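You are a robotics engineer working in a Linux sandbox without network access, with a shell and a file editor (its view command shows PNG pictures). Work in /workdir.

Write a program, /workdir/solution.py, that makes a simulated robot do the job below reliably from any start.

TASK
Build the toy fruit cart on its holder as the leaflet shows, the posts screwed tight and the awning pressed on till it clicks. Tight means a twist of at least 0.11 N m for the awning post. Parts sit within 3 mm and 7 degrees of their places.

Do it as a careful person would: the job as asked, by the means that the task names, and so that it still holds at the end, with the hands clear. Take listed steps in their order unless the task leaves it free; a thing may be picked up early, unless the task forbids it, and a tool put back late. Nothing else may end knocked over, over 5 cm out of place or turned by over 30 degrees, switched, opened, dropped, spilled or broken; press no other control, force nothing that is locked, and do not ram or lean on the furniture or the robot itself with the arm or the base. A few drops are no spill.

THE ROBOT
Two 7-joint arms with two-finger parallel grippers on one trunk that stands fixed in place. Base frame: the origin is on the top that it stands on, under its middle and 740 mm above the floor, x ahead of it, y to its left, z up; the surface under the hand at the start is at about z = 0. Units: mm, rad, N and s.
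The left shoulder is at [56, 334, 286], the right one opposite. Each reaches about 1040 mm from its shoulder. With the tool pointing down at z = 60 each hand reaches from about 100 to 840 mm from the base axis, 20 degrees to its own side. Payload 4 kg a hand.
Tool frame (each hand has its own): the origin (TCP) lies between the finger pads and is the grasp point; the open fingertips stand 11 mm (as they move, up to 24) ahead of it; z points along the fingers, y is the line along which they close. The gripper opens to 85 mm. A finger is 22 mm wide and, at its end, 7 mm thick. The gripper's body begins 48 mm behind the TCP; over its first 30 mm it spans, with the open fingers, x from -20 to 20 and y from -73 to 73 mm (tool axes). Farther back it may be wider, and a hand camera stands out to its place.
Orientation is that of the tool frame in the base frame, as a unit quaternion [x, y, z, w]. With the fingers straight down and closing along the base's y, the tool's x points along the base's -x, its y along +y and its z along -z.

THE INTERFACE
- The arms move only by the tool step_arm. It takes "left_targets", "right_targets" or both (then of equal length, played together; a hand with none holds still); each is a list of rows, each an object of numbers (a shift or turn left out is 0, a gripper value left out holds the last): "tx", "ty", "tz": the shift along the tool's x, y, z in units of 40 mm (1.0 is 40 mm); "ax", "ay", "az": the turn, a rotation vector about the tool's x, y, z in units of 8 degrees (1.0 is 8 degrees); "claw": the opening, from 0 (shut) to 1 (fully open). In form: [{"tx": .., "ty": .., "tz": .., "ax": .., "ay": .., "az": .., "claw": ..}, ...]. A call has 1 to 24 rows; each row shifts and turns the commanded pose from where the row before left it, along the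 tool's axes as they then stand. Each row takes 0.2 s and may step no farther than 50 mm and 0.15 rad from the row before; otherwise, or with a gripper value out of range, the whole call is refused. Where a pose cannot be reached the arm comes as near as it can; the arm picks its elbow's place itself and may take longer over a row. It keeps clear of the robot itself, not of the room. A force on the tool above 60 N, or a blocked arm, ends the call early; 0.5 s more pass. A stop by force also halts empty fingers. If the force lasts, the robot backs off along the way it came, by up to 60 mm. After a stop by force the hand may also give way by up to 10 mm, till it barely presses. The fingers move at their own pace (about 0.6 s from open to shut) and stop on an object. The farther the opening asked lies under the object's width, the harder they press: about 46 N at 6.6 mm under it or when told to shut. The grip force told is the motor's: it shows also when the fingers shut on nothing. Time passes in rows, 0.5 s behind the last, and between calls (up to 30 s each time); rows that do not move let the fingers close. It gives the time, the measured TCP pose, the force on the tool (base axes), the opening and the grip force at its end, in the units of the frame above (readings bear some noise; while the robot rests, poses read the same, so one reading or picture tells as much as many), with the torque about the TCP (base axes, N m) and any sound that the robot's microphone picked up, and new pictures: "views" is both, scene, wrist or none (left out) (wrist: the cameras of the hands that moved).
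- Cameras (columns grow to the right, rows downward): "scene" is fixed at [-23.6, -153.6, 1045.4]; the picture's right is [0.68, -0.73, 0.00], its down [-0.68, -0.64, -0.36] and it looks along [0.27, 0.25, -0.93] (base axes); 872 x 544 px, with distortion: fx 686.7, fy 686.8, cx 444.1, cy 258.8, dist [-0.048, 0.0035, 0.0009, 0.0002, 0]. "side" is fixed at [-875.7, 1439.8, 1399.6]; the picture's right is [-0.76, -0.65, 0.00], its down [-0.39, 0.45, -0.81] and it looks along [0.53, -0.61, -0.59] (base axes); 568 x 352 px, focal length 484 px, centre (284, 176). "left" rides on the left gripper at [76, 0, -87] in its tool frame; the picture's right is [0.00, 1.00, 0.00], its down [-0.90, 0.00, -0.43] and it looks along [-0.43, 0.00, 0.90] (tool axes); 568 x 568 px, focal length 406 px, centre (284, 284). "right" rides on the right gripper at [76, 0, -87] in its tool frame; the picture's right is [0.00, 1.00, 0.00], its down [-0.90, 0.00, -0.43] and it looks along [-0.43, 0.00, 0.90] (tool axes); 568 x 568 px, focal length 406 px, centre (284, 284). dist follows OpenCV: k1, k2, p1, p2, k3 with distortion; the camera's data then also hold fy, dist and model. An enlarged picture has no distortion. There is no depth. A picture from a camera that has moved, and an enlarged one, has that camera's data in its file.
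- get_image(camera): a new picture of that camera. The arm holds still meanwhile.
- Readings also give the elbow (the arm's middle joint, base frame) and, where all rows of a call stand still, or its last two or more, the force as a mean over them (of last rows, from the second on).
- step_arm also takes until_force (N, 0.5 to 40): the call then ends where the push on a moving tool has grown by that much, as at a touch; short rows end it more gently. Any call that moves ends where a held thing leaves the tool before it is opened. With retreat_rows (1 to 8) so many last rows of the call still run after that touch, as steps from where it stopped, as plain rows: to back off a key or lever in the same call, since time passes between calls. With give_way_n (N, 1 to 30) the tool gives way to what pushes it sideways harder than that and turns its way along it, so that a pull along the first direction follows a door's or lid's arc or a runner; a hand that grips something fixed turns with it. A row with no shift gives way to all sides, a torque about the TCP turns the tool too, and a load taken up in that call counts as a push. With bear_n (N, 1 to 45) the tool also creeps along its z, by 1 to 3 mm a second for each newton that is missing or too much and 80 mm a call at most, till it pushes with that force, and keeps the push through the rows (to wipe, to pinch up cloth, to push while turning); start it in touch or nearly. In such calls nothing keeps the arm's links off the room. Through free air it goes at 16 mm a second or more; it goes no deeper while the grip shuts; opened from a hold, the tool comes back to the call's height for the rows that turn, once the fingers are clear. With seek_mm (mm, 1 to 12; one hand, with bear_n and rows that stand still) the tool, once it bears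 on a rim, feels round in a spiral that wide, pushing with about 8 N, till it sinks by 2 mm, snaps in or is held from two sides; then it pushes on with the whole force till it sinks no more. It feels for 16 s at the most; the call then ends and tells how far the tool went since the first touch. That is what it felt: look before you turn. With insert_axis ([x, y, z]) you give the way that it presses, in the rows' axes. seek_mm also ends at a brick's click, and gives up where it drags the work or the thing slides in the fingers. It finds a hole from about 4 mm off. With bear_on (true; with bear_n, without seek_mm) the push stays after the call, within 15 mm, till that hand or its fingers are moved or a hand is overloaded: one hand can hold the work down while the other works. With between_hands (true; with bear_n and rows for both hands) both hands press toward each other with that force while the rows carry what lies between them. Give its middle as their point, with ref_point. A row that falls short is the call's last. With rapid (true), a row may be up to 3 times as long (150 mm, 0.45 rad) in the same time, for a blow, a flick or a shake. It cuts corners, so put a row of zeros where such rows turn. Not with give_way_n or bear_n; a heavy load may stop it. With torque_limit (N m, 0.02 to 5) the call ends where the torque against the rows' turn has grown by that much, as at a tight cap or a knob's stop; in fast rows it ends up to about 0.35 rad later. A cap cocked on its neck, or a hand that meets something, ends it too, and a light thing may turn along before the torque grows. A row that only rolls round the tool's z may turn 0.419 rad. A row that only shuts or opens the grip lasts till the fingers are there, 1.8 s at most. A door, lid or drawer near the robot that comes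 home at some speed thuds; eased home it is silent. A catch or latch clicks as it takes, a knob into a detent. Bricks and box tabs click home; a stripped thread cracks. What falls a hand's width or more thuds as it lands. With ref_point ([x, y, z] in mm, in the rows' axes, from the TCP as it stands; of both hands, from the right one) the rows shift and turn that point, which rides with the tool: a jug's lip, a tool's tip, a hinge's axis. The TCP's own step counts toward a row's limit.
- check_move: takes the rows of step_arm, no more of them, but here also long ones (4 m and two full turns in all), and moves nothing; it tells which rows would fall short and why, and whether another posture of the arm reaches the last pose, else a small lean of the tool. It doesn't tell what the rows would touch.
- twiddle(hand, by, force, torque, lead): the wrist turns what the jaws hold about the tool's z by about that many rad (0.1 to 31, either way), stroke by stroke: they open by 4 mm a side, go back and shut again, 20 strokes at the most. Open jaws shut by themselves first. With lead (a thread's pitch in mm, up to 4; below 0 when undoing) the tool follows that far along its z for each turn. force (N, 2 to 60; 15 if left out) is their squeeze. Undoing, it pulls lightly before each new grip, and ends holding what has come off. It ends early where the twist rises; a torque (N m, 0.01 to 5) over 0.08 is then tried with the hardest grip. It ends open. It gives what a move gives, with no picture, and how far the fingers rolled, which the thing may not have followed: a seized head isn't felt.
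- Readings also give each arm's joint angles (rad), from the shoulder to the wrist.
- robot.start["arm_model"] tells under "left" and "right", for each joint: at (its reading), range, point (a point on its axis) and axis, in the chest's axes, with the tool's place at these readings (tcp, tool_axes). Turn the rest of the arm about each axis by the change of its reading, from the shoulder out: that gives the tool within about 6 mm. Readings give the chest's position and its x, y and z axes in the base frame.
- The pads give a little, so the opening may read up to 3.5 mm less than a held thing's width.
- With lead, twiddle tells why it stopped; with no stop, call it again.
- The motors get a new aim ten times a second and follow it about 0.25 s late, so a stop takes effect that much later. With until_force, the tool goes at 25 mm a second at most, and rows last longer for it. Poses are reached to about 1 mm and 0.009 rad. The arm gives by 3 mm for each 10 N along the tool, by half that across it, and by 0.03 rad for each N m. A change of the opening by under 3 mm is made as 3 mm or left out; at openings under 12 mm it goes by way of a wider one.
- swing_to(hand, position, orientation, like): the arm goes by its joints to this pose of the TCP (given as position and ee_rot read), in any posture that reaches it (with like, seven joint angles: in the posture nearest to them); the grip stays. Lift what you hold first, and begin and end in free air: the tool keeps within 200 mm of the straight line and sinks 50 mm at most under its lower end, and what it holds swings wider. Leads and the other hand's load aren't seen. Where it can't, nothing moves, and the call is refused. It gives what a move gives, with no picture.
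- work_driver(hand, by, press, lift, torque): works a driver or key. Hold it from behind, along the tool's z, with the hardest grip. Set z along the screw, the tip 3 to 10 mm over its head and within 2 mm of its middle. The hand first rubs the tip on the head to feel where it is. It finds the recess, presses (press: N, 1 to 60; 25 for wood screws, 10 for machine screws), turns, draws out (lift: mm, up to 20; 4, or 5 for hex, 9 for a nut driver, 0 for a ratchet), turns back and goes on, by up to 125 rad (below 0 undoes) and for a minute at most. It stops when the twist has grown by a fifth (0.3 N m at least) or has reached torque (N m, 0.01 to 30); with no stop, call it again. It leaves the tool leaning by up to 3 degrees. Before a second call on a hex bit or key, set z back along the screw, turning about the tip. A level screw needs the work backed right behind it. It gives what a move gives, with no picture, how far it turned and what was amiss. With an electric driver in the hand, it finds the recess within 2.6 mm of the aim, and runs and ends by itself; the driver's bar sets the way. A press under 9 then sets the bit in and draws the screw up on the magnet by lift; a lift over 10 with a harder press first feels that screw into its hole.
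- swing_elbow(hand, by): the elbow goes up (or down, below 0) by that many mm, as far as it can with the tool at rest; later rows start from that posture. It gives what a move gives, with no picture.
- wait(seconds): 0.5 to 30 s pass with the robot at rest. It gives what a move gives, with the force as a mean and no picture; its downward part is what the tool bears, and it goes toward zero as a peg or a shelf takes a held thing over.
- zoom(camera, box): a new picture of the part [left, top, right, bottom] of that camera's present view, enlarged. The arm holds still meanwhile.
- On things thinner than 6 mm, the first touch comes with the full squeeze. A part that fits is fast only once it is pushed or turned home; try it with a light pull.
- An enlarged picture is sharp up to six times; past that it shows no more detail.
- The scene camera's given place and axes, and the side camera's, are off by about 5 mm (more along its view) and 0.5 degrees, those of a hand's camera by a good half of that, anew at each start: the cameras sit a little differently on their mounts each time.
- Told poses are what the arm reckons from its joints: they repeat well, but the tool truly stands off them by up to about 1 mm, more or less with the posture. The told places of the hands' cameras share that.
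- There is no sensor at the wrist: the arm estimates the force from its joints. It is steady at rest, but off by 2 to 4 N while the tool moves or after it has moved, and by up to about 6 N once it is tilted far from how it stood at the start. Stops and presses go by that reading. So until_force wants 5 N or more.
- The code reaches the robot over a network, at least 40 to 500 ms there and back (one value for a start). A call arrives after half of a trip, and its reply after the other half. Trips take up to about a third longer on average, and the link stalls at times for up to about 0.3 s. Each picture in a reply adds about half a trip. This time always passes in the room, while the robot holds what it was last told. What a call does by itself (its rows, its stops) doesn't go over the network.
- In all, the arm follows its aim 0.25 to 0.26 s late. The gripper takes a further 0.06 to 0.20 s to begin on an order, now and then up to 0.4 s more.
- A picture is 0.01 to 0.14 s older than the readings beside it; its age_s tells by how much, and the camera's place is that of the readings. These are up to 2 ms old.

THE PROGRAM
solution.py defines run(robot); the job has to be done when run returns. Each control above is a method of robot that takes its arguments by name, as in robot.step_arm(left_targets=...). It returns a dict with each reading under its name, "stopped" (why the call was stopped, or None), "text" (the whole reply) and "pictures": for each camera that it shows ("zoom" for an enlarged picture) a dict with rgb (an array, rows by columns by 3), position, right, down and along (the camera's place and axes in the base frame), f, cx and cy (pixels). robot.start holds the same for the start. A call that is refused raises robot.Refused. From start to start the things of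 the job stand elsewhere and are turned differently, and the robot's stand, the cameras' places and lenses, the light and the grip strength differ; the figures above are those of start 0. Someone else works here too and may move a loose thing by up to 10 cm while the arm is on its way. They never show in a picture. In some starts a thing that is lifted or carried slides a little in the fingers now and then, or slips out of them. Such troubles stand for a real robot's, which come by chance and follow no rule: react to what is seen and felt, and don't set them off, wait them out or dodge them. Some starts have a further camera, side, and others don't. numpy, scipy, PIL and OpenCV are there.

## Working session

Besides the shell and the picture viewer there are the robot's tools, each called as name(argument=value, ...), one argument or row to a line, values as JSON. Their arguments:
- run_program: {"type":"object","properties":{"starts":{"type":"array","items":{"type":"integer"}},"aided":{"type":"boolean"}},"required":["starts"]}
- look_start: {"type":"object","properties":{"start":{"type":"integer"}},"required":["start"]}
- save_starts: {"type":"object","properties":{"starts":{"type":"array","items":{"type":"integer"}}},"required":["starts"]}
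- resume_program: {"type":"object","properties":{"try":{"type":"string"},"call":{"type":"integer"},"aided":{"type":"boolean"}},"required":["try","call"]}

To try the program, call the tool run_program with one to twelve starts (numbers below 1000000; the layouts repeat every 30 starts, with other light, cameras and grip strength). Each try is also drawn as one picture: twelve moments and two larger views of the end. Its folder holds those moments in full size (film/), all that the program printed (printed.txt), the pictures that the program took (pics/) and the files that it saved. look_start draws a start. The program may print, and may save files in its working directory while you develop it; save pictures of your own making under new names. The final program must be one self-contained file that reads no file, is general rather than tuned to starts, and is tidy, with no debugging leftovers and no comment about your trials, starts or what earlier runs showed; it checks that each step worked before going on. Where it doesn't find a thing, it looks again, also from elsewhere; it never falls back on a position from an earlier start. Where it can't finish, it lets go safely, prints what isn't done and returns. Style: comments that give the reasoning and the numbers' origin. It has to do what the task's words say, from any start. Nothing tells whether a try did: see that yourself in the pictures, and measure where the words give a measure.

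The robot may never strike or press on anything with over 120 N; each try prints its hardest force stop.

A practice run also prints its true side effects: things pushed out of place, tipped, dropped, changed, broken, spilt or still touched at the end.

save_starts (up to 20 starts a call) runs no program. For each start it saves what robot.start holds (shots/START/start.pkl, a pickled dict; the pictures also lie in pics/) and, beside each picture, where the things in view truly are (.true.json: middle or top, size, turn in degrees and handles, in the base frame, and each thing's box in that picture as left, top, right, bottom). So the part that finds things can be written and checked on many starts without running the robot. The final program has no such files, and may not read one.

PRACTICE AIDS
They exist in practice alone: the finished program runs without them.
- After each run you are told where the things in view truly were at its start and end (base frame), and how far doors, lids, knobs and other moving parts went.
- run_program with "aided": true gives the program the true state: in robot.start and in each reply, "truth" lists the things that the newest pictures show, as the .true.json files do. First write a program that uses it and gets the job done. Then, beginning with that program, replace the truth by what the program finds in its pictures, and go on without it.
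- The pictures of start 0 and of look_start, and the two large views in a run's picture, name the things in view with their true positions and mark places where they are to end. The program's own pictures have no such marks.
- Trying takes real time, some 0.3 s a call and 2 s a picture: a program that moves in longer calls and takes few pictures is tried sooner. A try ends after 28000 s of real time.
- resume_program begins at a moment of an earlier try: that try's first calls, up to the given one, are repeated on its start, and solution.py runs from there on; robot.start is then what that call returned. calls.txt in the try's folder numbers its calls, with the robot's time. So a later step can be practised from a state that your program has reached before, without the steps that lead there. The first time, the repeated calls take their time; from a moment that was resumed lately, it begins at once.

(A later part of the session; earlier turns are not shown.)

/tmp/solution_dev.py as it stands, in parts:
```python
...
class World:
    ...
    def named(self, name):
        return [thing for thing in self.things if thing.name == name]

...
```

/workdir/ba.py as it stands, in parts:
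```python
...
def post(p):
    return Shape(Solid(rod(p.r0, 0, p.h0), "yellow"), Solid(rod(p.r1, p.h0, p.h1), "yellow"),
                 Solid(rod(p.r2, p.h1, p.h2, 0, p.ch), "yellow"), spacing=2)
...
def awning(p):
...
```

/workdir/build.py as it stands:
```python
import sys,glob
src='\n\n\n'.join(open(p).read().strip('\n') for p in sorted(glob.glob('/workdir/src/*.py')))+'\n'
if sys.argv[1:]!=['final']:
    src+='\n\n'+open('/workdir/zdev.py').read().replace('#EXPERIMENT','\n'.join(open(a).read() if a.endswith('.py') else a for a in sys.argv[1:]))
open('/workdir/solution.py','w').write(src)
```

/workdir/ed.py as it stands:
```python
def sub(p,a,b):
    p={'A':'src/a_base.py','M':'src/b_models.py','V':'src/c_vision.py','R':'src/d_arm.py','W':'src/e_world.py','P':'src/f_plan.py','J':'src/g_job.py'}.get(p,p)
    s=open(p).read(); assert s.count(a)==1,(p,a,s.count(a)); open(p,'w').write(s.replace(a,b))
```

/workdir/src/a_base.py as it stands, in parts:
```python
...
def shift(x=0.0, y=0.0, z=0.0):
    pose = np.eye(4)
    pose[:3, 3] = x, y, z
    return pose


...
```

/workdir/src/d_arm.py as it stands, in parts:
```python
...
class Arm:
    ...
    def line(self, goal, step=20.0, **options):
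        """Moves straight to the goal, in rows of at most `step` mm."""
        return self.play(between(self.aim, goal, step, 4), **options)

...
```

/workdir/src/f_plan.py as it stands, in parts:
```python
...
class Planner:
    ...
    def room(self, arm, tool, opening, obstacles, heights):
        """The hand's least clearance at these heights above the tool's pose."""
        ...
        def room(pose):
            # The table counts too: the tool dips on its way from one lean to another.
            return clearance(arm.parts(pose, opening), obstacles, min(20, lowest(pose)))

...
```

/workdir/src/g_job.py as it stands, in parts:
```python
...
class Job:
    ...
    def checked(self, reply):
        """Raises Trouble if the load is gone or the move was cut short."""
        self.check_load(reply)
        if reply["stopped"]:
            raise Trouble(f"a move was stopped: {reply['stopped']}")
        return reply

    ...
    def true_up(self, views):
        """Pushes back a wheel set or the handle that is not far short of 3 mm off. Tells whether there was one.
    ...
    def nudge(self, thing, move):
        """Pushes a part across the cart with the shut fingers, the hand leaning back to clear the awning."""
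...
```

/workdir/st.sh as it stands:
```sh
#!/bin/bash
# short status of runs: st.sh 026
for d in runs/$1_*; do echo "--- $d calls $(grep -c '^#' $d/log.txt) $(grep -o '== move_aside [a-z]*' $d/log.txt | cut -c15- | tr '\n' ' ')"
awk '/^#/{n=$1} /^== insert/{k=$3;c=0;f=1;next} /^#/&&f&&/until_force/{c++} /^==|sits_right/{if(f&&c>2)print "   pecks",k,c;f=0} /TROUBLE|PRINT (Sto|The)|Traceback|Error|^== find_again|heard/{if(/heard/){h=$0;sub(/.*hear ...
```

```bash
cd /workdir && python3 - <<'E'
from ed import sub
sub('J','''            if not to_do:
                return not self.true_up(views)
''','''            if views and all(post.on_cart for post in self.world.named("post")) and self.true_up(views):
                self.unsure = True
                return False
            if not to_do:
                return True
''')
sub('J','''            start, end = shift(*-25 * way) @ touch, shift(*lever * move) @ touch
            if all(self.planner.room(arm, pose, 0, self.world.obstacles(arm, thing), (0,)) > 5 for pose in (start, end)):
''','''            start, end = shift(*-25 * way) @ touch, shift(*lever * move) @ touch
            obstacles = self.world.obstacles(arm, thing)
            if all(self.planner.room(arm, pose, 0, obstacles, (0,)) > 5 for pose in (start, end)):
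''')
E
python3 build.py "ADRIFT=1.0" && for r in runs/058_start342 runs/058_start346; do echo $r; awk '/^#/{n=$1} /^== fit/{print n,$0}' $r/log.txt | tail -5; done; ls -d runs/053* runs/055*
```

```text
runs/058_start342
#224 == fit 8
#226 == fit 8
#241 == fit 9
#259 == fit 10
#282 == fit 11
runs/058_start346
#232 == fit 8
#246 == fit 9
#267 == fit 10
#281 == fit 10
#301 == fit 11
runs/053_start312
runs/053_start313
runs/053_start314
runs/053_start315
runs/053_start316
runs/053_start317
runs/053_start318
runs/053_start319
runs/053_start320
runs/053_start321
runs/053_start322
runs/053_start323
runs/055_start314
```

resume_program(
  try="058_start342",
  call=241,
)

```text
start 342: the program ran to its end; ended at 1113 s after 84 calls; force stops 0; side effects: none; picture: runs/059_start342/film.png
truly, at the start (base frame, mm): cart chassis middle [210.0, 18.0, 21.0], turned -83.0 degrees; wheel set middle [499.0, 487.0, 25.0], turned 87.0 degrees; wheel set middle [277.0, 362.0, 25.0], turned -136.0 degrees; pull handle middle [239.0, 211.0, 8.0], turned 83.0 degrees; cart deck middle [423.0, 3.0, 5.0], turned -87.0 degrees; purple fruit punnet middle [170.0, -134.0, 15.0], turned -40.0 degrees; orange fruit punnet middle [319.0, -231.0, 15.0], turned 58.0 degrees; green fruit punnet middle [407.0, -235.0, 15.0], turned 176.0 degrees; fruit sign middle [375.0, 215.0, 25.0], turned -100.0 degrees; awning post middle [449.0, -296.0, 55.0], turned -120.0 degrees; awning post middle [456.0, -237.0, 55.0], turned -86.0 degrees; striped awning middle [609.0, -260.0, 18.0], turned 112.0 degrees; leaflet middle [619.0, 170.0, 133.0], turned -90.0 degrees; sign rest middle [375.0, 215.0, 7.0], turned -100.0 degrees; wheel rest middle [425.0, 330.0, 15.0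], turned -90.0 degrees
truly, at the end (base frame, mm): cart chassis middle [345.0, 30.0, 37.0], turned -89.0 degrees; wheel set middle [345.0, 80.0, 30.0], turned -89.0 degrees; wheel set middle [345.0, -20.0, 30.0], turned -89.0 degrees; pull handle middle [345.0, 143.0, 28.0], turned -92.0 degrees; cart deck middle [345.0, 31.0, 42.0], turned 90.0 degrees; purple fruit punnet middle [345.0, 75.0, 57.0], turned 90.0 degrees; orange fruit punnet middle [344.0, 31.0, 57.0], turned -90.0 degrees; green fruit punnet middle [346.0, -13.0, 57.0], turned -90.0 degrees; fruit sign middle [345.0, 30.0, 170.0], turned -90.0 degrees; awning post middle [346.0, -50.0, 97.0], turned -24.0 degrees; awning post middle [344.0, 110.0, 97.0], turned -169.0 degrees; striped awning middle [345.0, 30.0, 145.0], turned -89.0 degrees
```

```bash
cd /workdir && grep -n "true_up\|nudge\|TROUBLE\|== " runs/059_start342/log.txt | cut -c1-200 | head -70; awk '/== nudge/{f=1;c=0} f&&/^#/{print; if(++c>6)f=0}' runs/059_start342/log.txt | cut -c1-220 | head -60
```

```text
2:== fit 9
3:== take green[405.1 -237.3 -0.0 y-4.2 t0.0] left lean0 pitch0 flip0 ((0, 0, 12.5), 0, 0, 44) o58
11:== aim green left lean0 pitch0 flip0 ((0, 0, 12.5), 0, 0, 44) o58
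21:== insert green  
30:== inspect
38:   true_up holder [344.6 29.7 0.7 y-90.1 t0.1] d[-0.17 -0.01  0.72  0.08 -0.    0.12] share 0.75 score 96.81 fit14
40:   true_up wheels [345.6 -20.1 30.9 y91.0 t0.2] d[ 0.21  0.07  0.23  0.02 -0.16  0.66] share 0.64 score 258.37 fit16
41:== nudge wheels[345.6 -20.1 30.9 y91.0 t0.2] 
48:== inspect
56:   true_up holder [344.7 29.7 0.3 y-90.1 t0.1] d[-0.1   0.06  0.28  0.07 -0.    0.08] share 0.77 score 95.78 fit21
58:   true_up wheels [344.4 -20.1 30.5 y90.7 t0.2] d[-1.22 -0.17 -0.13 -0.02 -0.03 -0.23] share 0.66 score 258.37 fit23
59:   true_up wheels [345.6 79.6 30.5 y-89.1 t0.2] d[-0.7  -0.45  0.02  0.   -0.21  0.88] share 0.65 score 259.99 fit24
60:   true_up handle [343.7 109.9 22.0 y-88.4 t1.5] d[-2.02 -0.58  0.87  1.55  0.81  1.57] share 0.70 score 129.54 fit25
61:== nudge handle[343.7 109.9 22.0 y-88.4 t1.5] 
72:== inspect
81:   true_up holder [344.8 28.9 0.8 y-89.7 t0.1] d[ 0.05 -0.76  0.77  0.12 -0.01  0.5 ] share 0.68 score 91.88 fit30
83:   true_up wheels [344.8 -20.7 30.4 y91.2 t0.2] d[-1.41 -0.18 -0.13  0.04  0.03 -0.21] share 0.68 score 253.00 fit32
84:   true_up wheels [345.1 79.2 30.4 y-88.4 t0.1] d[-0.9  -0.28 -0.05  0.03 -0.03  1.04] share 0.65 score 264.50 fit33
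85:   true_up handle [343.8 109.2 21.7 y-93.3 t0.7] d[ 3.61 -0.12  0.16  0.79 -1.21 -5.39] share 0.88 score 189.64 fit34
86:== nudge handle[343.8 109.2 21.7 y-93.3 t0.7] 
87:== inspect
96:   true_up holder [344.9 29.2 0.7 y-89.8 t0.0] d[ 0.07 -0.44  0.67  0.02 -0.    0.42] share 0.69 score 102.13 fit39
98:   true_up wheels [344.9 -20.6 30.7 y91.1 t0.1] d[-1.28 -0.25 -0.3  -0.09  0.15 -0.38] share 0.69 score 272.27 fit41
99:   true_up wheels [345.2 79.3 30.6 y-88.5 t0.1] d[-0.7  -0.37 -0.21 -0.02  0.06  0.87] share 0.67 score 269.14 fit42
100:== fit 10
101:== take awning[606.3 -262.4 -0.0 y112.6 t0.0] right lean0 pitch0 flip0 ((0, 0, 27.6), 4.6, 0, 19.8) o33.8
109:== aim awning right lean0 pitch0 flip0 ((0, 0, 27.6), 4.6, 0, 19.8) o33.8
120:== insert awning  
125:== press 
133:== fit 11
134:== take sign[449.4 179.7 0.8 y-90.4 t1.1] right lean0 pitch0 flip0 ((0, 0, 25), 7, 90, 57.6) o71.6
141:== aim sign right lean0 pitch0 flip0 ((0, 0, 25), 7, 90, 57.6) o71.6
152:== insert sign  
161:== inspect
167:   true_up holder [344.8 28.9 0.6 y-89.8 t0.0] d[ 0.05 -0.77  0.63  0.04 -0.    0.44] share 0.69 score 114.86 fit63
169:   true_up wheels [344.9 -20.8 30.7 y90.8 t0.4] d[-1.18 -0.18 -0.4   0.05 -0.34 -0.72] share 0.57 score 185.51 fit65
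170:   true_up wheels [344.9 79.0 30.7 y-88.9 t0.2] d[-0.64 -0.44 -0.25  0.11 -0.11  0.39] share 0.57 score 188.92 fit66
171:== stand_back
#18 step_arm left n1  t=927 [241.7 30.2 229.3 y0.2 t0.2] w0.0 F[-0.2  0.8  3.9] M[0.14 0.04 0.12]  
#19 step_arm left n24  t=932 [421.8 -20.6 227.8 y172.5 t23.1] w0.0 F[0.6 2.5 4.1] M[-0.21 -0.09  0.21]  
#20 step_arm left n9  t=935 [431.6 -20.7 47.1 y179.8 t24.2] w0.0 F[0.4 1.8 3. ] M[-0.28  0.05  0.31]  
#21 step_arm left n5 {'until_force': 10} t=937 [412.4 -20.4 48.2 y-179.8 t24.1] w0.0 F[0.4 2.7 2. ] M[-0.24  0.11  0.19]  
#22 step_arm left n5 {'until_force': 8} t=938 [404.9 -20.2 48.0 y-179.8 t24.1] w0.0 F[0.6 2.5 3.4] M[-0.25 -0.02  0.23]  
#23 step_arm left n5  t=940 [431.6 -19.8 48.2 y-179.6 t23.8] w0.0 F[-0.7  2.7  1.5] M[-0.25 -0.13  0.33]  
#24 step_arm left n13 {'views': 'wrist'} t=943 [447.6 30.9 229.4 y179.8 t0.3] w84.7 F[1.8 1.1 2.3] M[-0.12  0.35  0.09]  
#27 step_arm left n24  t=958 [319.5 189.8 379.8 y135.1 t0.3] w84.7 F[-0.5 -0.5  3.3] M[ 0.17 -0.09  0.02]  
#28 step_arm left n1  t=959 [319.8 189.5 380.1 y135.2 t0.1] w84.7 F[-0.7  2.   4.9] M[-0.18 -0.16  0.05]  
#29 swing_to left n0  t=962 [488.8 239.1 790.8 y168.4 t60.0] w84.7 F[ 1.8 -0.4 -0.5] M[ 0.33 -0.1  -0.07]  
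#30 swing_to right n0  t=966 [319.8 -190.1 380.0 y-89.8 t0.2] w20.4 F[ 2.4 -0.2  0.5] M[0.   0.46 0.01]  
#31 step_arm right n1  t=967 [319.6 -189.9 379.7 y-89.8 t0.0] w0.0 F[ 2.1 -0.3  0.4] M[0.05 0.39 0.02]  
#32 step_arm right n24  t=973 [276.4 173.1 76.6 y-0.4 t24.2] w0.0 F[ 0.  -0.5  2.3] M[ 0.04  0.31 -0.05]  
#33 step_arm right n2  t=974 [276.2 173.3 43.0 y-0.3 t24.1] w0.0 F[-0.1  0.   0.4] M[-0.11  0.18 -0.1 ]  
#41 step_arm right n24  t=1002 [448.8 29.9 228.2 y-179.7 t0.2] w84.7 F[ 0.  -0.9  0.7] M[ 0.16  0.05 -0.15]  
#42 step_arm right n2 {'views': 'wrist'} t=1004 [448.3 30.0 228.5 y-179.5 t0.2] w84.7 F[-0.2 -0.8  0.4] M[ 0.14  0.04 -0.16]  
#43 step_arm right n24  t=1009 [249.5 30.5 228.1 y-6.7 t0.3] w84.7 F[-0.2 -0.8  0. ] M[ 0.22 -0.06 -0.06]  
#44 step_arm right n3 {'views': 'wrist'} t=1011 [241.9 28.5 227.7 y0.5 t0.2] w84.7 F[ 0.1 -1.2  1. ] M[ 0.17  0.02 -0.02]  
#45 step_arm right n24  t=1018 [524.5 -127.1 229.1 y-174.2 t0.1] w34.3 F[-0.4  0.5  0.9] M[-0.04  0.09 -0.11]  
#46 step_arm right n18 {'views': 'wrist'} t=1022 [606.8 -262.1 85.5 y112.6 t0.4] w34.3 F[-0.5 -0.3  1.6] M[ 0.04  0.03 -0.02]  
#47 step_arm right n1  t=1024 [610.0 -261.2 70.7 y112.6 t0.3] w34.3 F[ 0.9 -0.2  0.8] M[ 0.02  0.16 -0.07]  
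```

View /workdir/runs/059_start342/film.png

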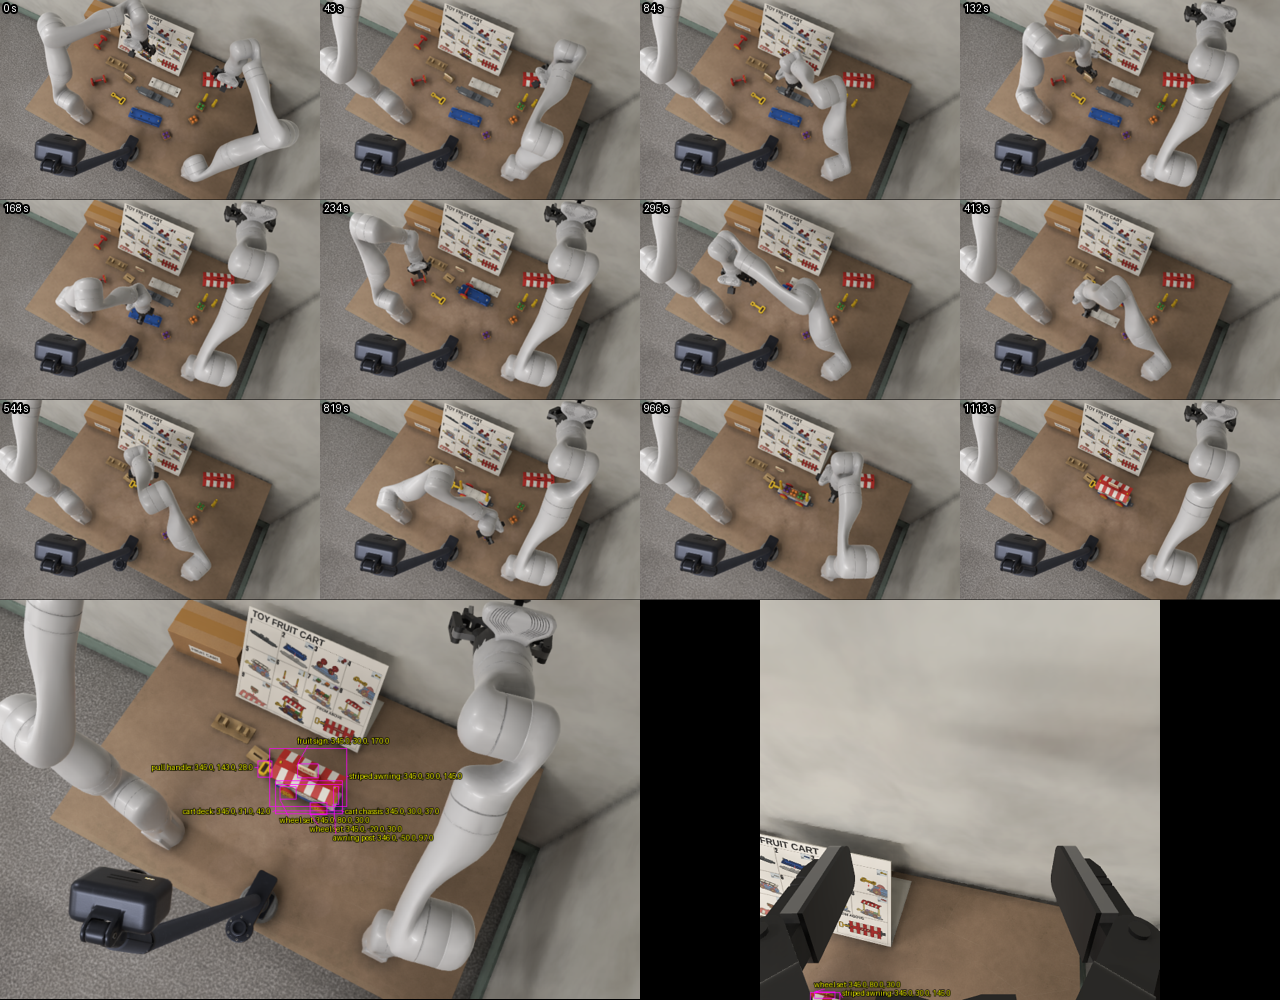

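```bash
cd /workdir && python3 - <<'E'
from ed import sub
sub('J','''                    self.nudge(thing, -np.mean(offs) * self.cart[:3, 1])
                    return True
        return False
''','''                    if self.nudge(thing, -np.mean(offs) * self.cart[:3, 1]):
                        return True
        return False
''')
sub('J','''        """Pushes a part across the cart with the shut fingers, the hand leaning back to clear the awning."""
''','''        """Pushes a part across the cart with the shut fingers, the hand leaning back. Tells whether it had room."""
''')
sub('J','''                self.checked(arm.line(start, 6))
                return
''','''                self.checked(arm.line(start, 6))
                return True
        return False
''')
E
python3 build.py "ADRIFT=1.2"
```

```text
(no output)
```

run_program(
  starts=[341,346,347,348,349,350,351,352,353,354,355,356],
)

```text
start 341: the program ran to its end; ended at 985 s after 293 calls; force stops 0; side effects: none; picture: runs/060_start341/film.png
truly, at the start (base frame, mm): cart chassis middle [325.0, 308.0, 21.0], turned -99.0 degrees; wheel set middle [181.0, 360.0, 25.0], turned -127.0 degrees; wheel set middle [455.0, 301.0, 26.0], turned -76.0 degrees; pull handle middle [187.0, 13.0, 8.0], turned -28.0 degrees; cart deck middle [465.0, 10.0, 5.0], turned -92.0 degrees; purple fruit punnet middle [570.0, -137.0, 15.0], turned -116.0 degrees; orange fruit punnet middle [399.0, -216.0, 15.0], turned 155.0 degrees; green fruit punnet middle [290.0, -129.0, 15.0], turned -58.0 degrees; fruit sign middle [458.0, 217.0, 25.0], turned -86.0 degrees; awning post middle [304.0, -229.0, 55.0], turned -83.0 degrees; awning post middle [416.0, -280.0, 55.0],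 turned -57.0 degrees; striped awning middle [560.0, -339.0, 18.0], turned -24.0 degrees; leaflet middle [617.0, 155.0, 133.0], turned -90.0 degrees; sign rest middle [458.0, 217.0, 7.0], turned -86.0 degrees; wheel rest middle [446.0, 336.0, 15.0], turned -76.0 degrees
truly, at the end (base frame, mm): cart chassis middle [345.0, 30.0, 37.0], turned -89.0 degrees; wheel set middle [345.0, -20.0, 30.0], turned 91.0 degrees; wheel set middle [344.0, 80.0, 30.0], turned -89.0 degrees; pull handle middle [344.0, 143.0, 28.0], turned -89.0 degrees; cart deck middle [345.0, 31.0, 42.0], turned 91.0 degrees; purple fruit punnet middle [344.0, 75.0, 57.0], turned 91.0 degrees; orange fruit punnet middle [344.0, 31.0, 57.0], turned -89.0 degrees; green fruit punnet middle [346.0, -13.0, 57.0], turned -89.0 degrees; fruit sign middle [345.0, 30.0, 170.0], turned -90.0 degrees; awning post middle [346.0, -50.0, 97.0], turned 11.0 degrees; awning post middle [344.0, 110.0, 97.0], turned -141.0 degrees; striped awning middle [345.0, 30.0, 145.0], turned 91.0 degrees

start 346: the program ran to its end; ended at 1064 s after 314 calls; force stops 0; side effects: none; picture: runs/060_start346/film.png
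truly, at the start (base frame, mm): cart chassis middle [213.0, 239.0, 21.0], turned 157.0 degrees; wheel set middle [237.0, 95.0, 25.0], turned 167.0 degrees; wheel set middle [454.0, 213.0, 26.0], turned -106.0 degrees; pull handle middle [192.0, 108.0, 8.0], turned 57.0 degrees; cart deck middle [453.0, -59.0, 5.0], turned -92.0 degrees; purple fruit punnet middle [166.0, 6.0, 15.0], turned 42.0 degrees; orange fruit punnet middle [262.0, -163.0, 15.0], turned 118.0 degrees; green fruit punnet middle [282.0, -392.0, 15.0], turned 17.0 degrees; fruit sign middle [468.0, 88.0, 25.0], turned -85.0 degrees; awning post middle [395.0, -342.0, 55.0], turned -78.0 degrees; awning post middle [334.0, -478.0, 55.0], turned -115.0 degrees; striped awning middle [614.0, -302.0, 18.0], turned -45.0 degrees; leaflet middle [619.0, 70.0, 133.0], turned -90.0 degrees; sign rest middle [468.0, 88.0, 7.0], turned -85.0 degrees; wheel rest middle [464.0, 248.0, 15.0], turned -106.0 degrees; taped carton middle [650.0, 420.0, 55.0], turned -88.0 degrees
truly, at the end (base frame, mm): cart chassis middle [345.0, -69.0, 37.0], turned -90.0 degrees; wheel set middle [345.0, -19.0, 30.0], turned -90.0 degrees; wheel set middle [345.0, -119.0, 30.0], turned -90.0 degrees; pull handle middle [345.0, 44.0, 28.0], turned -91.0 degrees; cart deck middle [345.0, -69.0, 42.0], turned 90.0 degrees; purple fruit punnet middle [345.0, -25.0, 57.0], turned 90.0 degrees; orange fruit punnet middle [345.0, -69.0, 57.0], turned 90.0 degrees; green fruit punnet middle [345.0, -113.0, 57.0], turned 90.0 degrees; fruit sign middle [345.0, -70.0, 170.0], turned -91.0 degrees; awning post middle [345.0, -149.0, 97.0], turned 16.0 degrees; awning post middle [345.0, 11.0, 97.0], turned 150.0 degrees; striped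 awning middle [345.0, -69.0, 145.0], turned 90.0 degrees

start 347: the program ran to its end; ended at 972 s after 297 calls; force stops 0; side effects: none; picture: runs/060_start347/film.png
truly, at the start (base frame, mm): cart chassis middle [145.0, 140.0, 21.0], turned 94.0 degrees; wheel set middle [217.0, 409.0, 25.0], turned 140.0 degrees; wheel set middle [261.0, 273.0, 25.0], turned 160.0 degrees; pull handle middle [250.0, 66.0, 8.0], turned 20.0 degrees; cart deck middle [438.0, 34.0, 5.0], turned -84.0 degrees; purple fruit punnet middle [203.0, -99.0, 15.0], turned 47.0 degrees; orange fruit punnet middle [310.0, -230.0, 15.0], turned -101.0 degrees; green fruit punnet middle [222.0, -232.0, 15.0], turned -127.0 degrees; fruit sign middle [428.0, 209.0, 25.0], turned -87.0 degrees; awning post middle [306.0, -283.0, 55.0], turned -88.0 degrees; awning post middle [557.0, -346.0, 55.0], turned -123.0 degrees; striped awning middle [522.0, -189.0, 18.0], turned 111.0 degrees; leaflet middle [617.0, 163.0, 133.0], turned -90.0 degrees; sign rest middle [428.0, 209.0, 7.0], turned -87.0 degrees; wheel rest middle [425.0, 330.0, 15.0], turned -90.0 degrees
truly, at the end (base frame, mm): cart chassis middle [344.0, 30.0, 37.0], turned -90.0 degrees; wheel set middle [345.0, -20.0, 30.0], turned -89.0 degrees; wheel set middle [345.0, 80.0, 30.0], turned -90.0 degrees; pull handle middle [345.0, 143.0, 28.0], turned -92.0 degrees; cart deck middle [344.0, 30.0, 42.0], turned -90.0 degrees; purple fruit punnet middle [345.0, 74.0, 57.0], turned 90.0 degrees; orange fruit punnet middle [345.0, 30.0, 57.0], turned 90.0 degrees; green fruit punnet middle [345.0, -14.0, 57.0], turned -90.0 degrees; fruit sign middle [345.0, 30.0, 170.0], turned 90.0 degrees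; awning post middle [344.0, 110.0, 97.0], turned -80.0 degrees; awning post middle [345.0, -50.0, 97.0], turned 149.0 degrees; striped awning middle [344.0, 30.0, 145.0], turned -90.0 degrees

start 348: the program ran to its end; ended at 1218 s after 330 calls; force stops 0; side effects: none; picture: runs/060_start348/film.png
truly, at the start (base frame, mm): cart chassis middle [230.0, 287.0, 21.0], turned -21.0 degrees; wheel set middle [425.0, 393.0, 25.0], turned -77.0 degrees; wheel set middle [319.0, 77.0, 25.0], turned 20.0 degrees; pull handle middle [308.0, -195.0, 8.0], turned 1.0 degrees; cart deck middle [422.0, -52.0, 5.0], turned -93.0 degrees; purple fruit punnet middle [67.0, -173.0, 15.0], turned -157.0 degrees; orange fruit punnet middle [178.0, -29.0, 15.0], turned 122.0 degrees; green fruit punnet middle [214.0, -377.0, 15.0], turned -50.0 degrees; fruit sign middle [416.0, 89.0, 25.0], turned -87.0 degrees; awning post middle [294.0, -402.0, 55.0], turned -75.0 degrees; awning post middle [358.0, -327.0, 55.0], turned -117.0 degrees; striped awning middle [507.0, -312.0, 18.0], turned 13.0 degrees; leaflet middle [569.0, 120.0, 133.0], turned -90.0 degrees; sign rest middle [416.0, 89.0, 7.0], turned -87.0 degrees; wheel rest middle [375.0, 280.0, 15.0], turned -90.0 degrees
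truly, at the end (base frame, mm): cart chassis middle [295.0, -20.0, 37.0], turned -89.0 degrees; wheel set middle [295.0, -70.0, 30.0], turned -89.0 degrees; wheel set middle [295.0, 30.0, 30.0], turned -89.0 degrees; pull handle middle [295.0, 93.0, 28.0], turned -92.0 degrees; cart deck middle [295.0, -20.0, 42.0], turned -89.0 degrees; purple fruit punnet middle [296.0, 24.0, 57.0], turned 91.0 degrees; orange fruit punnet middle [296.0, -21.0, 57.0], turned 90.0 degrees; green fruit punnet middle [297.0, -65.0, 57.0], turned -89.0 degrees; fruit sign middle [295.0, -20.0, 170.0], turned -89.0 degrees; awning post middle [296.0, -100.0, 97.0], turned -14.0 degrees; awning post middle [294.0, 60.0, 97.0], turned -49.0 degrees; striped awning middle [295.0, -20.0, 145.0], turned 91.0 degrees

start 349: the program ran to its end; ended at 1026 s after 321 calls; force stops 0; side effects: none; picture: runs/060_start349/film.png
truly, at the start (base frame, mm): cart chassis middle [239.0, 291.0, 21.0], turned 72.0 degrees; wheel set middle [432.0, 268.0, 25.0], turned -14.0 degrees; wheel set middle [376.0, 12.0, 27.0], turned 82.0 degrees; pull handle middle [105.0, 37.0, 8.0], turned -129.0 degrees; cart deck middle [465.0, -90.0, 5.0], turned -92.0 degrees; purple fruit punnet middle [225.0, -307.0, 15.0], turned -141.0 degrees; orange fruit punnet middle [207.0, -28.0, 15.0], turned 108.0 degrees; green fruit punnet middle [515.0, -422.0, 15.0], turned -17.0 degrees; fruit sign middle [372.0, 165.0, 25.0], turned -113.0 degrees; awning post middle [444.0, -370.0, 55.0], turned -90.0 degrees; awning post middle [349.0, -398.0, 55.0], turned -53.0 degrees; striped awning middle [437.0, -258.0, 18.0], turned -173.0 degrees; leaflet middle [612.0, 47.0, 133.0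], turned -90.0 degrees; wheel rest middle [467.0, 202.0, 15.0], turned -91.0 degrees; sign rest middle [372.0, 165.0, 7.0], turned -113.0 degrees
truly, at the end (base frame, mm): cart chassis middle [345.0, -70.0, 37.0], turned -90.0 degrees; wheel set middle [345.0, -120.0, 30.0], turned -90.0 degrees; wheel set middle [345.0, -20.0, 30.0], turned -89.0 degrees; pull handle middle [344.0, 43.0, 28.0], turned -89.0 degrees; cart deck middle [344.0, -70.0, 42.0], turned 90.0 degrees; purple fruit punnet middle [344.0, -26.0, 57.0], turned -90.0 degrees; orange fruit punnet middle [344.0, -69.0, 57.0], turned 90.0 degrees; green fruit punnet middle [345.0, -113.0, 57.0], turned -90.0 degrees; fruit sign middle [345.0, -70.0, 170.0], turned -90.0 degrees; awning post middle [345.0, -150.0, 97.0], turned -174.0 degrees; awning post middle [344.0, 10.0, 97.0], turned 41.0 degrees; striped awning middle [345.0, -70.0, 145.0], turned -90.0 degrees

start 350: the program ran to its end; ended at 1014 s after 302 calls; force stops 0; side effects: none; picture: runs/060_start350/film.png
truly, at the start (base frame, mm): cart chassis middle [302.0, 328.0, 21.0], turned -93.0 degrees; wheel set middle [198.0, 331.0, 25.0], turned 129.0 degrees; wheel set middle [372.0, 141.0, 27.0], turned -30.0 degrees; pull handle middle [196.0, 38.0, 8.0], turned -174.0 degrees; cart deck middle [431.0, -59.0, 5.0], turned -83.0 degrees; purple fruit punnet middle [211.0, -51.0, 15.0], turned -23.0 degrees; orange fruit punnet middle [572.0, -132.0, 15.0], turned -175.0 degrees; green fruit punnet middle [294.0, -119.0, 15.0], turned 27.0 degrees; fruit sign middle [462.0, 133.0, 25.0], turned -110.0 degrees; awning post middle [331.0, -344.0, 55.0], turned -96.0 degrees; awning post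 middle [443.0, -287.0, 55.0], turned -105.0 degrees; striped awning middle [601.0, -298.0, 18.0], turned 132.0 degrees; leaflet middle [611.0, 157.0, 133.0], turned -90.0 degrees; sign rest middle [462.0, 133.0, 7.0], turned -110.0 degrees; wheel rest middle [425.0, 330.0, 15.0], turned -90.0 degrees
truly, at the end (base frame, mm): cart chassis middle [345.0, 30.0, 37.0], turned -90.0 degrees; wheel set middle [345.0, -20.0, 30.0], turned -90.0 degrees; wheel set middle [345.0, 80.0, 30.0], turned 90.0 degrees; pull handle middle [344.0, 144.0, 28.0], turned -89.0 degrees; cart deck middle [345.0, 31.0, 42.0], turned 90.0 degrees; purple fruit punnet middle [344.0, 75.0, 57.0], turned 90.0 degrees; fruit sign middle [345.0, 31.0, 170.0], turned -90.0 degrees; awning post middle [345.0, -50.0, 97.0], turned 178.0 degrees; awning post middle [345.0, 110.0, 97.0], turned 174.0 degrees; striped awning middle [345.0, 30.0, 145.0], turned -90.0 degrees

start 351: the program ran to its end; ended at 1238 s after 389 calls; force stops 0; side effects: none; picture: runs/060_start351/film.png
truly, at the start (base frame, mm): cart chassis middle [305.0, 245.0, 21.0], turned -87.0 degrees; wheel set middle [195.0, 354.0, 25.0], turned -17.0 degrees; wheel set middle [422.0, 480.0, 25.0], turned -93.0 degrees; pull handle middle [148.0, 81.0, 8.0], turned 80.0 degrees; cart deck middle [473.0, 33.0, 5.0], turned -91.0 degrees; purple fruit punnet middle [392.0, 53.0, 15.0], turned 178.0 degrees; orange fruit punnet middle [163.0, -34.0, 15.0], turned 14.0 degrees; green fruit punnet middle [271.0, 51.0, 15.0], turned -43.0 degrees; fruit sign middle [437.0, 211.0, 25.0], turned -71.0 degrees; awning post middle [315.0, -342.0, 55.0], turned -113.0 degrees; awning post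 middle [434.0, -343.0, 55.0], turned -79.0 degrees; striped awning middle [555.0, -190.0, 18.0], turned -43.0 degrees; leaflet middle [619.0, 170.0, 133.0], turned -90.0 degrees; sign rest middle [437.0, 211.0, 7.0], turned -71.0 degrees; wheel rest middle [425.0, 330.0, 15.0], turned -90.0 degrees
truly, at the end (base frame, mm): cart chassis middle [345.0, 31.0, 37.0], turned -90.0 degrees; wheel set middle [346.0, -19.0, 30.0], turned -89.0 degrees; wheel set middle [345.0, 81.0, 30.0], turned 91.0 degrees; pull handle middle [345.0, 144.0, 28.0], turned -92.0 degrees; cart deck middle [345.0, 31.0, 42.0], turned 91.0 degrees; purple fruit punnet middle [344.0, 75.0, 57.0], turned 90.0 degrees; orange fruit punnet middle [345.0, 31.0, 57.0], turned 91.0 degrees; green fruit punnet middle [345.0, -13.0, 57.0], turned -90.0 degrees; fruit sign middle [345.0, 31.0, 170.0], turned 90.0 degrees; awning post middle [344.0, 111.0, 97.0], turned 164.0 degrees; awning post middle [346.0, -49.0, 97.0], turned -12.0 degrees; striped awning middle [345.0, 31.0, 145.0], turned 90.0 degrees

start 352: the program ran to its end; ended at 1418 s after 391 calls; force stops 0; side effects: none; picture: runs/060_start352/film.png
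truly, at the start (base frame, mm): cart chassis middle [242.0, 255.0, 21.0], turned -92.0 degrees; wheel set middle [314.0, 435.0, 25.0], turned -145.0 degrees; wheel set middle [223.0, 110.0, 25.0], turned -77.0 degrees; pull handle middle [13.0, 138.0, 8.0], turned 53.0 degrees; cart deck middle [378.0, -13.0, 5.0], turned -86.0 degrees; purple fruit punnet middle [214.0, 6.0, 15.0], turned -75.0 degrees; orange fruit punnet middle [141.0, -26.0, 15.0], turned -99.0 degrees; green fruit punnet middle [205.0, -267.0, 15.0], turned -92.0 degrees; fruit sign middle [340.0, 147.0, 25.0], turned -88.0 degrees; awning post middle [259.0, -224.0, 55.0], turned -101.0 degrees; awning post middle [429.0, -270.0, 55.0], turned -116.0 degrees; striped awning middle [520.0, -302.0, 18.0], turned 92.0 degrees; wheel rest middle [375.0, 280.0, 15.0], turned -90.0 degrees; leaflet middle [570.0, 99.0, 133.0], turned -90.0 degrees; sign rest middle [340.0, 147.0, 7.0], turned -88.0 degrees; taped carton middle [600.0, 470.0, 55.0], turned -88.0 degrees
truly, at the end (base frame, mm): cart chassis middle [295.0, -20.0, 37.0], turned -90.0 degrees; wheel set middle [295.0, -70.0, 30.0], turned -89.0 degrees; wheel set middle [294.0, 30.0, 30.0], turned 90.0 degrees; pull handle middle [294.0, 93.0, 28.0], turned -90.0 degrees; cart deck middle [295.0, -19.0, 42.0], turned 90.0 degrees; purple fruit punnet middle [294.0, 25.0, 57.0], turned 90.0 degrees; orange fruit punnet middle [295.0, -19.0, 57.0], turned -90.0 degrees; green fruit punnet middle [295.0, -64.0, 57.0], turned -90.0 degrees; fruit sign middle [295.0, -20.0, 170.0], turned -90.0 degrees; awning post middle [295.0, -100.0, 97.0], turned -33.0 degrees; awning post middle [294.0, 60.0, 97.0], turned 153.0 degrees; striped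 awning middle [295.0, -20.0, 145.0], turned 90.0 degrees

start 353: the program ran to its end; ended at 1021 s after 304 calls; force stops 0; side effects: none; picture: runs/060_start353/film.png
truly, at the start (base frame, mm): cart chassis middle [169.0, 221.0, 21.0], turned 83.0 degrees; wheel set middle [475.0, 286.0, 25.0], turned 171.0 degrees; wheel set middle [298.0, 230.0, 25.0], turned -51.0 degrees; pull handle middle [176.0, 52.0, 8.0], turned -20.0 degrees; cart deck middle [465.0, 10.0, 5.0], turned -92.0 degrees; purple fruit punnet middle [524.0, -369.0, 15.0], turned 8.0 degrees; orange fruit punnet middle [378.0, -129.0, 15.0], turned 169.0 degrees; green fruit punnet middle [140.0, -222.0, 15.0], turned -59.0 degrees; fruit sign middle [451.0, 170.0, 25.0], turned -78.0 degrees; awning post middle [323.0, -218.0, 55.0], turned -124.0 degrees; awning post middle [388.0, -385.0, 55.0], turned -69.0 degrees; striped awning middle [510.0, -208.0, 18.0], turned -96.0 degrees; leaflet middle [612.0, 133.0, 133.0], turned -89.0 degrees; sign rest middle [451.0, 170.0, 7.0], turned -78.0 degrees; wheel rest middle [348.0, 333.0, 15.0], turned -93.0 degrees
truly, at the end (base frame, mm): cart chassis middle [345.0, 30.0, 37.0], turned -90.0 degrees; wheel set middle [345.0, -20.0, 30.0], turned 90.0 degrees; wheel set middle [345.0, 80.0, 30.0], turned 89.0 degrees; pull handle middle [345.0, 143.0, 28.0], turned -90.0 degrees; cart deck middle [345.0, 30.0, 42.0], turned -90.0 degrees; purple fruit punnet middle [344.0, 74.0, 57.0], turned 90.0 degrees; orange fruit punnet middle [344.0, 30.0, 57.0], turned -90.0 degrees; green fruit punnet middle [345.0, -15.0, 57.0], turned -90.0 degrees; fruit sign middle [345.0, 30.0, 170.0], turned -90.0 degrees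; awning post middle [345.0, 110.0, 97.0], turned 133.0 degrees; awning post middle [344.0, -50.0, 97.0], turned -7.0 degrees; striped awning middle [345.0, 30.0, 145.0], turned 90.0 degrees

start 354: the program ran to its end; ended at 1123 s after 339 calls; force stops 0; side effects: none; picture: runs/060_start354/film.png
truly, at the start (base frame, mm): cart chassis middle [239.0, 340.0, 21.0], turned -89.0 degrees; wheel set middle [221.0, 159.0, 25.0], turned 96.0 degrees; wheel set middle [347.0, 434.0, 25.0], turned 118.0 degrees; pull handle middle [246.0, -34.0, 8.0], turned -110.0 degrees; cart deck middle [443.0, 0.0, 5.0], turned -102.0 degrees; purple fruit punnet middle [280.0, -243.0, 15.0], turned -23.0 degrees; orange fruit punnet middle [588.0, -356.0, 15.0], turned -38.0 degrees; green fruit punnet middle [344.0, -158.0, 15.0], turned -135.0 degrees; fruit sign middle [388.0, 208.0, 25.0], turned -91.0 degrees; awning post middle [406.0, -181.0, 55.0], turned -75.0 degrees; awning post middle [336.0, -387.0, 55.0], turned -79.0 degrees; striped awning middle [582.0, -202.0, 18.0], turned -80.0 degrees; leaflet middle [619.0, 170.0, 133.0], turned -90.0 degrees; sign rest middle [388.0, 208.0, 7.0], turned -91.0 degrees; wheel rest middle [425.0, 330.0, 15.0], turned -90.0 degrees
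truly, at the end (base frame, mm): cart chassis middle [345.0, 30.0, 37.0], turned -89.0 degrees; wheel set middle [345.0, 80.0, 30.0], turned -89.0 degrees; wheel set middle [345.0, -20.0, 30.0], turned 90.0 degrees; pull handle middle [344.0, 143.0, 28.0], turned -90.0 degrees; cart deck middle [345.0, 31.0, 42.0], turned -89.0 degrees; purple fruit punnet middle [344.0, 74.0, 57.0], turned 91.0 degrees; orange fruit punnet middle [345.0, 30.0, 57.0], turned 91.0 degrees; green fruit punnet middle [346.0, -13.0, 57.0], turned 91.0 degrees; fruit sign middle [345.0, 30.0, 170.0], turned -89.0 degrees; awning post middle [344.0, 110.0, 97.0], turned 12.0 degrees; awning post middle [346.0, -50.0, 97.0], turned -169.0 degrees; striped awning middle [345.0, 30.0, 145.0], turned 91.0 degrees

start 355: the program ran to its end; ended at 954 s after 294 calls; force stops 0; side effects: none; picture: runs/060_start355/film.png
truly, at the start (base frame, mm): cart chassis middle [205.0, 377.0, 21.0], turned -83.0 degrees; wheel set middle [392.0, 374.0, 25.0], turned 95.0 degrees; wheel set middle [176.0, 18.0, 25.0], turned -101.0 degrees; pull handle middle [20.0, 135.0, 8.0], turned 108.0 degrees; cart deck middle [390.0, -2.0, 5.0], turned -100.0 degrees; purple fruit punnet middle [281.0, -194.0, 15.0], turned 145.0 degrees; orange fruit punnet middle [207.0, -136.0, 15.0], turned -131.0 degrees; green fruit punnet middle [280.0, -275.0, 15.0], turned 10.0 degrees; fruit sign middle [347.0, 153.0, 25.0], turned -109.0 degrees; awning post middle [356.0, -247.0, 55.0], turned -70.0 degrees; awning post middle [361.0, -369.0, 55.0], turned -90.0 degrees; striped awning middle [474.0, -287.0, 18.0], turned -100.0 degrees; leaflet middle [562.0, 119.0, 133.0], turned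 -91.0 degrees; sign rest middle [347.0, 153.0, 7.0], turned -109.0 degrees; wheel rest middle [401.0, 311.0, 15.0], turned -79.0 degrees; taped carton middle [600.0, 470.0, 55.0], turned -88.0 degrees
truly, at the end (base frame, mm): cart chassis middle [295.0, -20.0, 37.0], turned -90.0 degrees; wheel set middle [295.0, -70.0, 30.0], turned 90.0 degrees; wheel set middle [295.0, 30.0, 30.0], turned -90.0 degrees; pull handle middle [296.0, 93.0, 28.0], turned -93.0 degrees; cart deck middle [295.0, -20.0, 42.0], turned 90.0 degrees; purple fruit punnet middle [295.0, 25.0, 57.0], turned -91.0 degrees; orange fruit punnet middle [296.0, -20.0, 57.0], turned 90.0 degrees; green fruit punnet middle [295.0, -64.0, 57.0], turned 90.0 degrees; fruit sign middle [295.0, -19.0, 170.0], turned 90.0 degrees; awning post middle [295.0, 60.0, 97.0], turned -161.0 degrees; awning post middle [294.0, -100.0, 97.0], turned -28.0 degrees; striped awning middle [295.0, -20.0, 145.0], turned 90.0 degrees

start 356: the program ran to its end; ended at 1056 s after 326 calls; force stops 0; side effects: none; picture: runs/060_start356/film.png
truly, at the start (base frame, mm): cart chassis middle [144.0, 69.0, 21.0], turned 117.0 degrees; wheel set middle [245.0, 297.0, 25.0], turned -117.0 degrees; wheel set middle [221.0, -43.0, 25.0], turned 180.0 degrees; pull handle middle [247.0, -149.0, 8.0], turned 97.0 degrees; cart deck middle [448.0, -119.0, 5.0], turned -101.0 degrees; purple fruit punnet middle [340.0, -238.0, 15.0], turned -37.0 degrees; orange fruit punnet middle [259.0, -263.0, 15.0], turned -84.0 degrees; green fruit punnet middle [317.0, -473.0, 15.0], turned -13.0 degrees; fruit sign middle [413.0, 98.0, 25.0], turned -68.0 degrees; awning post middle [528.0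, -288.0, 55.0], turned -89.0 degrees; awning post middle [413.0, -502.0, 55.0], turned -125.0 degrees; striped awning middle [629.0, -343.0, 18.0], turned 75.0 degrees; leaflet middle [614.0, 46.0, 133.0], turned -91.0 degrees; sign rest middle [413.0, 98.0, 7.0], turned -68.0 degrees; wheel rest middle [425.0, 230.0, 15.0], turned -90.0 degrees
truly, at the end (base frame, mm): cart chassis middle [345.0, -70.0, 37.0], turned -89.0 degrees; wheel set middle [346.0, -120.0, 30.0], turned 91.0 degrees; wheel set middle [345.0, -20.0, 30.0], turned -89.0 degrees; pull handle middle [344.0, 43.0, 28.0], turned -91.0 degrees; cart deck middle [345.0, -70.0, 42.0], turned 91.0 degrees; purple fruit punnet middle [345.0, -25.0, 57.0], turned 91.0 degrees; orange fruit punnet middle [346.0, -70.0, 57.0], turned -89.0 degrees; green fruit punnet middle [347.0, -113.0, 57.0], turned -89.0 degrees; fruit sign middle [345.0, -70.0, 170.0], turned -89.0 degrees; awning post middle [346.0, -150.0, 97.0], turned 7.0 degrees; awning post middle [344.0, 10.0, 97.0], turned -27.0 degrees; striped awning middle [345.0, -70.0, 145.0], turned -89.0 degrees
```

```bash
cd /workdir && ./st.sh 060 8 2>&1 | cut -c1-140 | head -90; for d in runs/060_*; do echo $d nudges: $(grep -o '== nudge [a-z]*' $d/log.txt | cut -c10- | tr '\n' ' '); done
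```

```text
--- runs/060_start341 calls 293 
   #257 heard: snap 30
   #291 PRINT The cart is built.
--- runs/060_start346 calls 314 orange 
   pecks orange 4
   #291 heard: snap 38
   #312 PRINT The cart is built.
--- runs/060_start347 calls 297 
   pecks orange 3
   #273 heard: snap 22
   #295 PRINT The cart is built.
--- runs/060_start348 calls 330 wheels wheels 
   #41 !! TROUBLE the wheels slipped out of the fingers
   #41 == find_again wheels[281.0 59.0 79.9 y49.6 t0.1]
   #306 heard: snap 30
   #327 PRINT The cart is built.
--- runs/060_start349 calls 321 wheels 
   #57 !! TROUBLE the chassis slipped out of the fingers
   #57 == find_again chassis[253.5 261.7 70.5 y59.6 t0.2]
   #207 !! TROUBLE the fingers slid to a narrower part of the purple
   #297 heard: snap 30
   #318 PRINT The cart is built.
--- runs/060_start350 calls 302 wheels deck 
   #278 heard: snap 30
   #299 PRINT The cart is built.
--- runs/060_start351 calls 389 chassis chassis chassis purple green deck post post 
   #46 !! TROUBLE the chassis slipped out of the fingers
   #46 == find_again chassis[299.6 244.9 64.5 y-61.2 t0.2]
   #62 == find_again purple[393.6 50.0 -0.0 y-1.3 t0.0]
   #213 !! TROUBLE the post slipped out of the fingers
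   #213 == find_again post[439.7 -309.7 70.3 y-48.2 t0.2]
   #310 !! TROUBLE the fingers slid to a narrower part of the green
   #364 heard: snap 30
   #386 PRINT The cart is built.
--- runs/060_start352 calls 391 wheels purple sign sign sign 
   #89 !! TROUBLE the wheels slipped out of the fingers
   #89 == find_again wheels[385.8 167.1 96.0 y67.0 t0.4]
   #279 !! TROUBLE the awning slipped out of the fingers
   #279 == find_again awning[520.1 -303.2 18.4 y92.3 t0.2]
   #308 heard: snap 30
   #318 heard: thud 
   #318 !! TROUBLE the sign slipped out of the fingers
   #318 == find_again sign[339.0 140.1 205.7 y93.9 t0.4]
--- runs/060_start353 calls 304 
   #259 heard: snap 30
   #302 PRINT The cart is built.
--- runs/060_start354 calls 339 post 
   #158 !! TROUBLE the post is not home
   #158 == find_again post[346.7 106.8 41.5 y-90.4 t0.8]
   #315 heard: snap 30
   #336 PRINT The cart is built.
--- runs/060_start355 calls 294 
   pecks orange 3
   #270 heard: snap 38
   #292 PRINT The cart is built.
--- runs/060_start356 calls 326 
   #54 == find_again wheels[222.3 -41.3 24.9 y-0.1 t0.0]
   pecks orange 4
   #289 heard: snap 30
   #323 PRINT The cart is built.
runs/060_start341 nudges: wheels handle wheels
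runs/060_start346 nudges: wheels wheels
runs/060_start347 nudges: handle wheels
runs/060_start348 nudges: wheels handle wheels wheels
runs/060_start349 nudges: wheels handle
runs/060_start350 nudges:
runs/060_start351 nudges: handle handle
runs/060_start352 nudges: wheels
runs/060_start353 nudges: handle wheels handle
runs/060_start354 nudges:
runs/060_start355 nudges: wheels handle handle
runs/060_start356 nudges: wheels handle wheels
```

```bash
cd /workdir && ls runs/060_start350/pics | tail -8; grep -n "sits_right" runs/060_start350/log.txt | tail -12 | cut -c1-170
```

```text
342_right.json
342_right.png
345_right.json
345_right.png
346_right.json
346_right.png
348_right.json
348_right.png
267:   sits_right deck [344.9 30.2 37.6 y-89.7 t0.1] d[ 0.09  0.36  0.78  0.16 -0.09 -0.06] share 0.72 score 271.54 fit63
309:   sits_right post [345.6 108.8 41.5 y-89.2 t0.1] d[ 1.12 -0.85 -0.64 -0.01 -0.24  0.47] share 0.80 score 80.88 fit73
377:   sits_right post [344.2 -49.8 41.0 y-89.8 t0.3] d[-1.03  0.38 -1.01  0.05 -0.14  0.08] share 0.68 score 68.11 fit112
405:   sits_right purple [344.3 74.2 41.9 y-90.2 t0.5] d[ 0.06  0.16 -0.61  0.52 -0.35 -0.1 ] share 0.84 score 82.87 fit122
434:   sits_right orange [343.9 30.2 41.9 y-89.3 t0.5] d[ 0.13  0.28 -0.72  0.52  0.29  0.78] share 0.94 score 135.57 fit132
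465:   sits_right green [345.1 -13.9 41.8 y90.6 t1.1] d[ 0.62  0.7  -0.53 -0.61 -1.5   0.58] share 0.85 score 69.55 fit142
471:   sits_right purple [343.9 74.1 42.9 y-90.0 t0.9] d[-0.21  0.41  0.74 -0.81 -0.7  -0.3 ] share 0.64 score 218.52 fit144
472:   sits_right orange [343.8 30.3 42.7 y-89.2 t0.4] d[-0.36  0.43  0.52 -0.21 -0.49  0.5 ] share 0.59 score 192.59 fit145
473:   sits_right green [345.0 -13.7 42.7 y90.2 t0.4] d[ 0.59  0.52  0.67 -0.43 -0.36 -0.1 ] share 0.70 score 216.15 fit146
512:   sits_right awning [344.7 30.1 128.0 y-89.7 t0.1] d[ 0.45  0.39  0.71  0.26 -0.07  0.21] share 1.00 score 498.32 fit160
539:   sits_right sign [345.6 30.1 149.5 y90.2 t0.9] d[ 0.61  0.57 -0.41  0.46 -0.4  -0.08] share 0.59 score 35.03 fit169
545:   sits_right sign [344.9 29.9 149.4 y90.6 t0.7] d[ 0.09 -0.02 -0.6   0.25 -0.77  0.32] share 0.65 score 69.35 fit171
```

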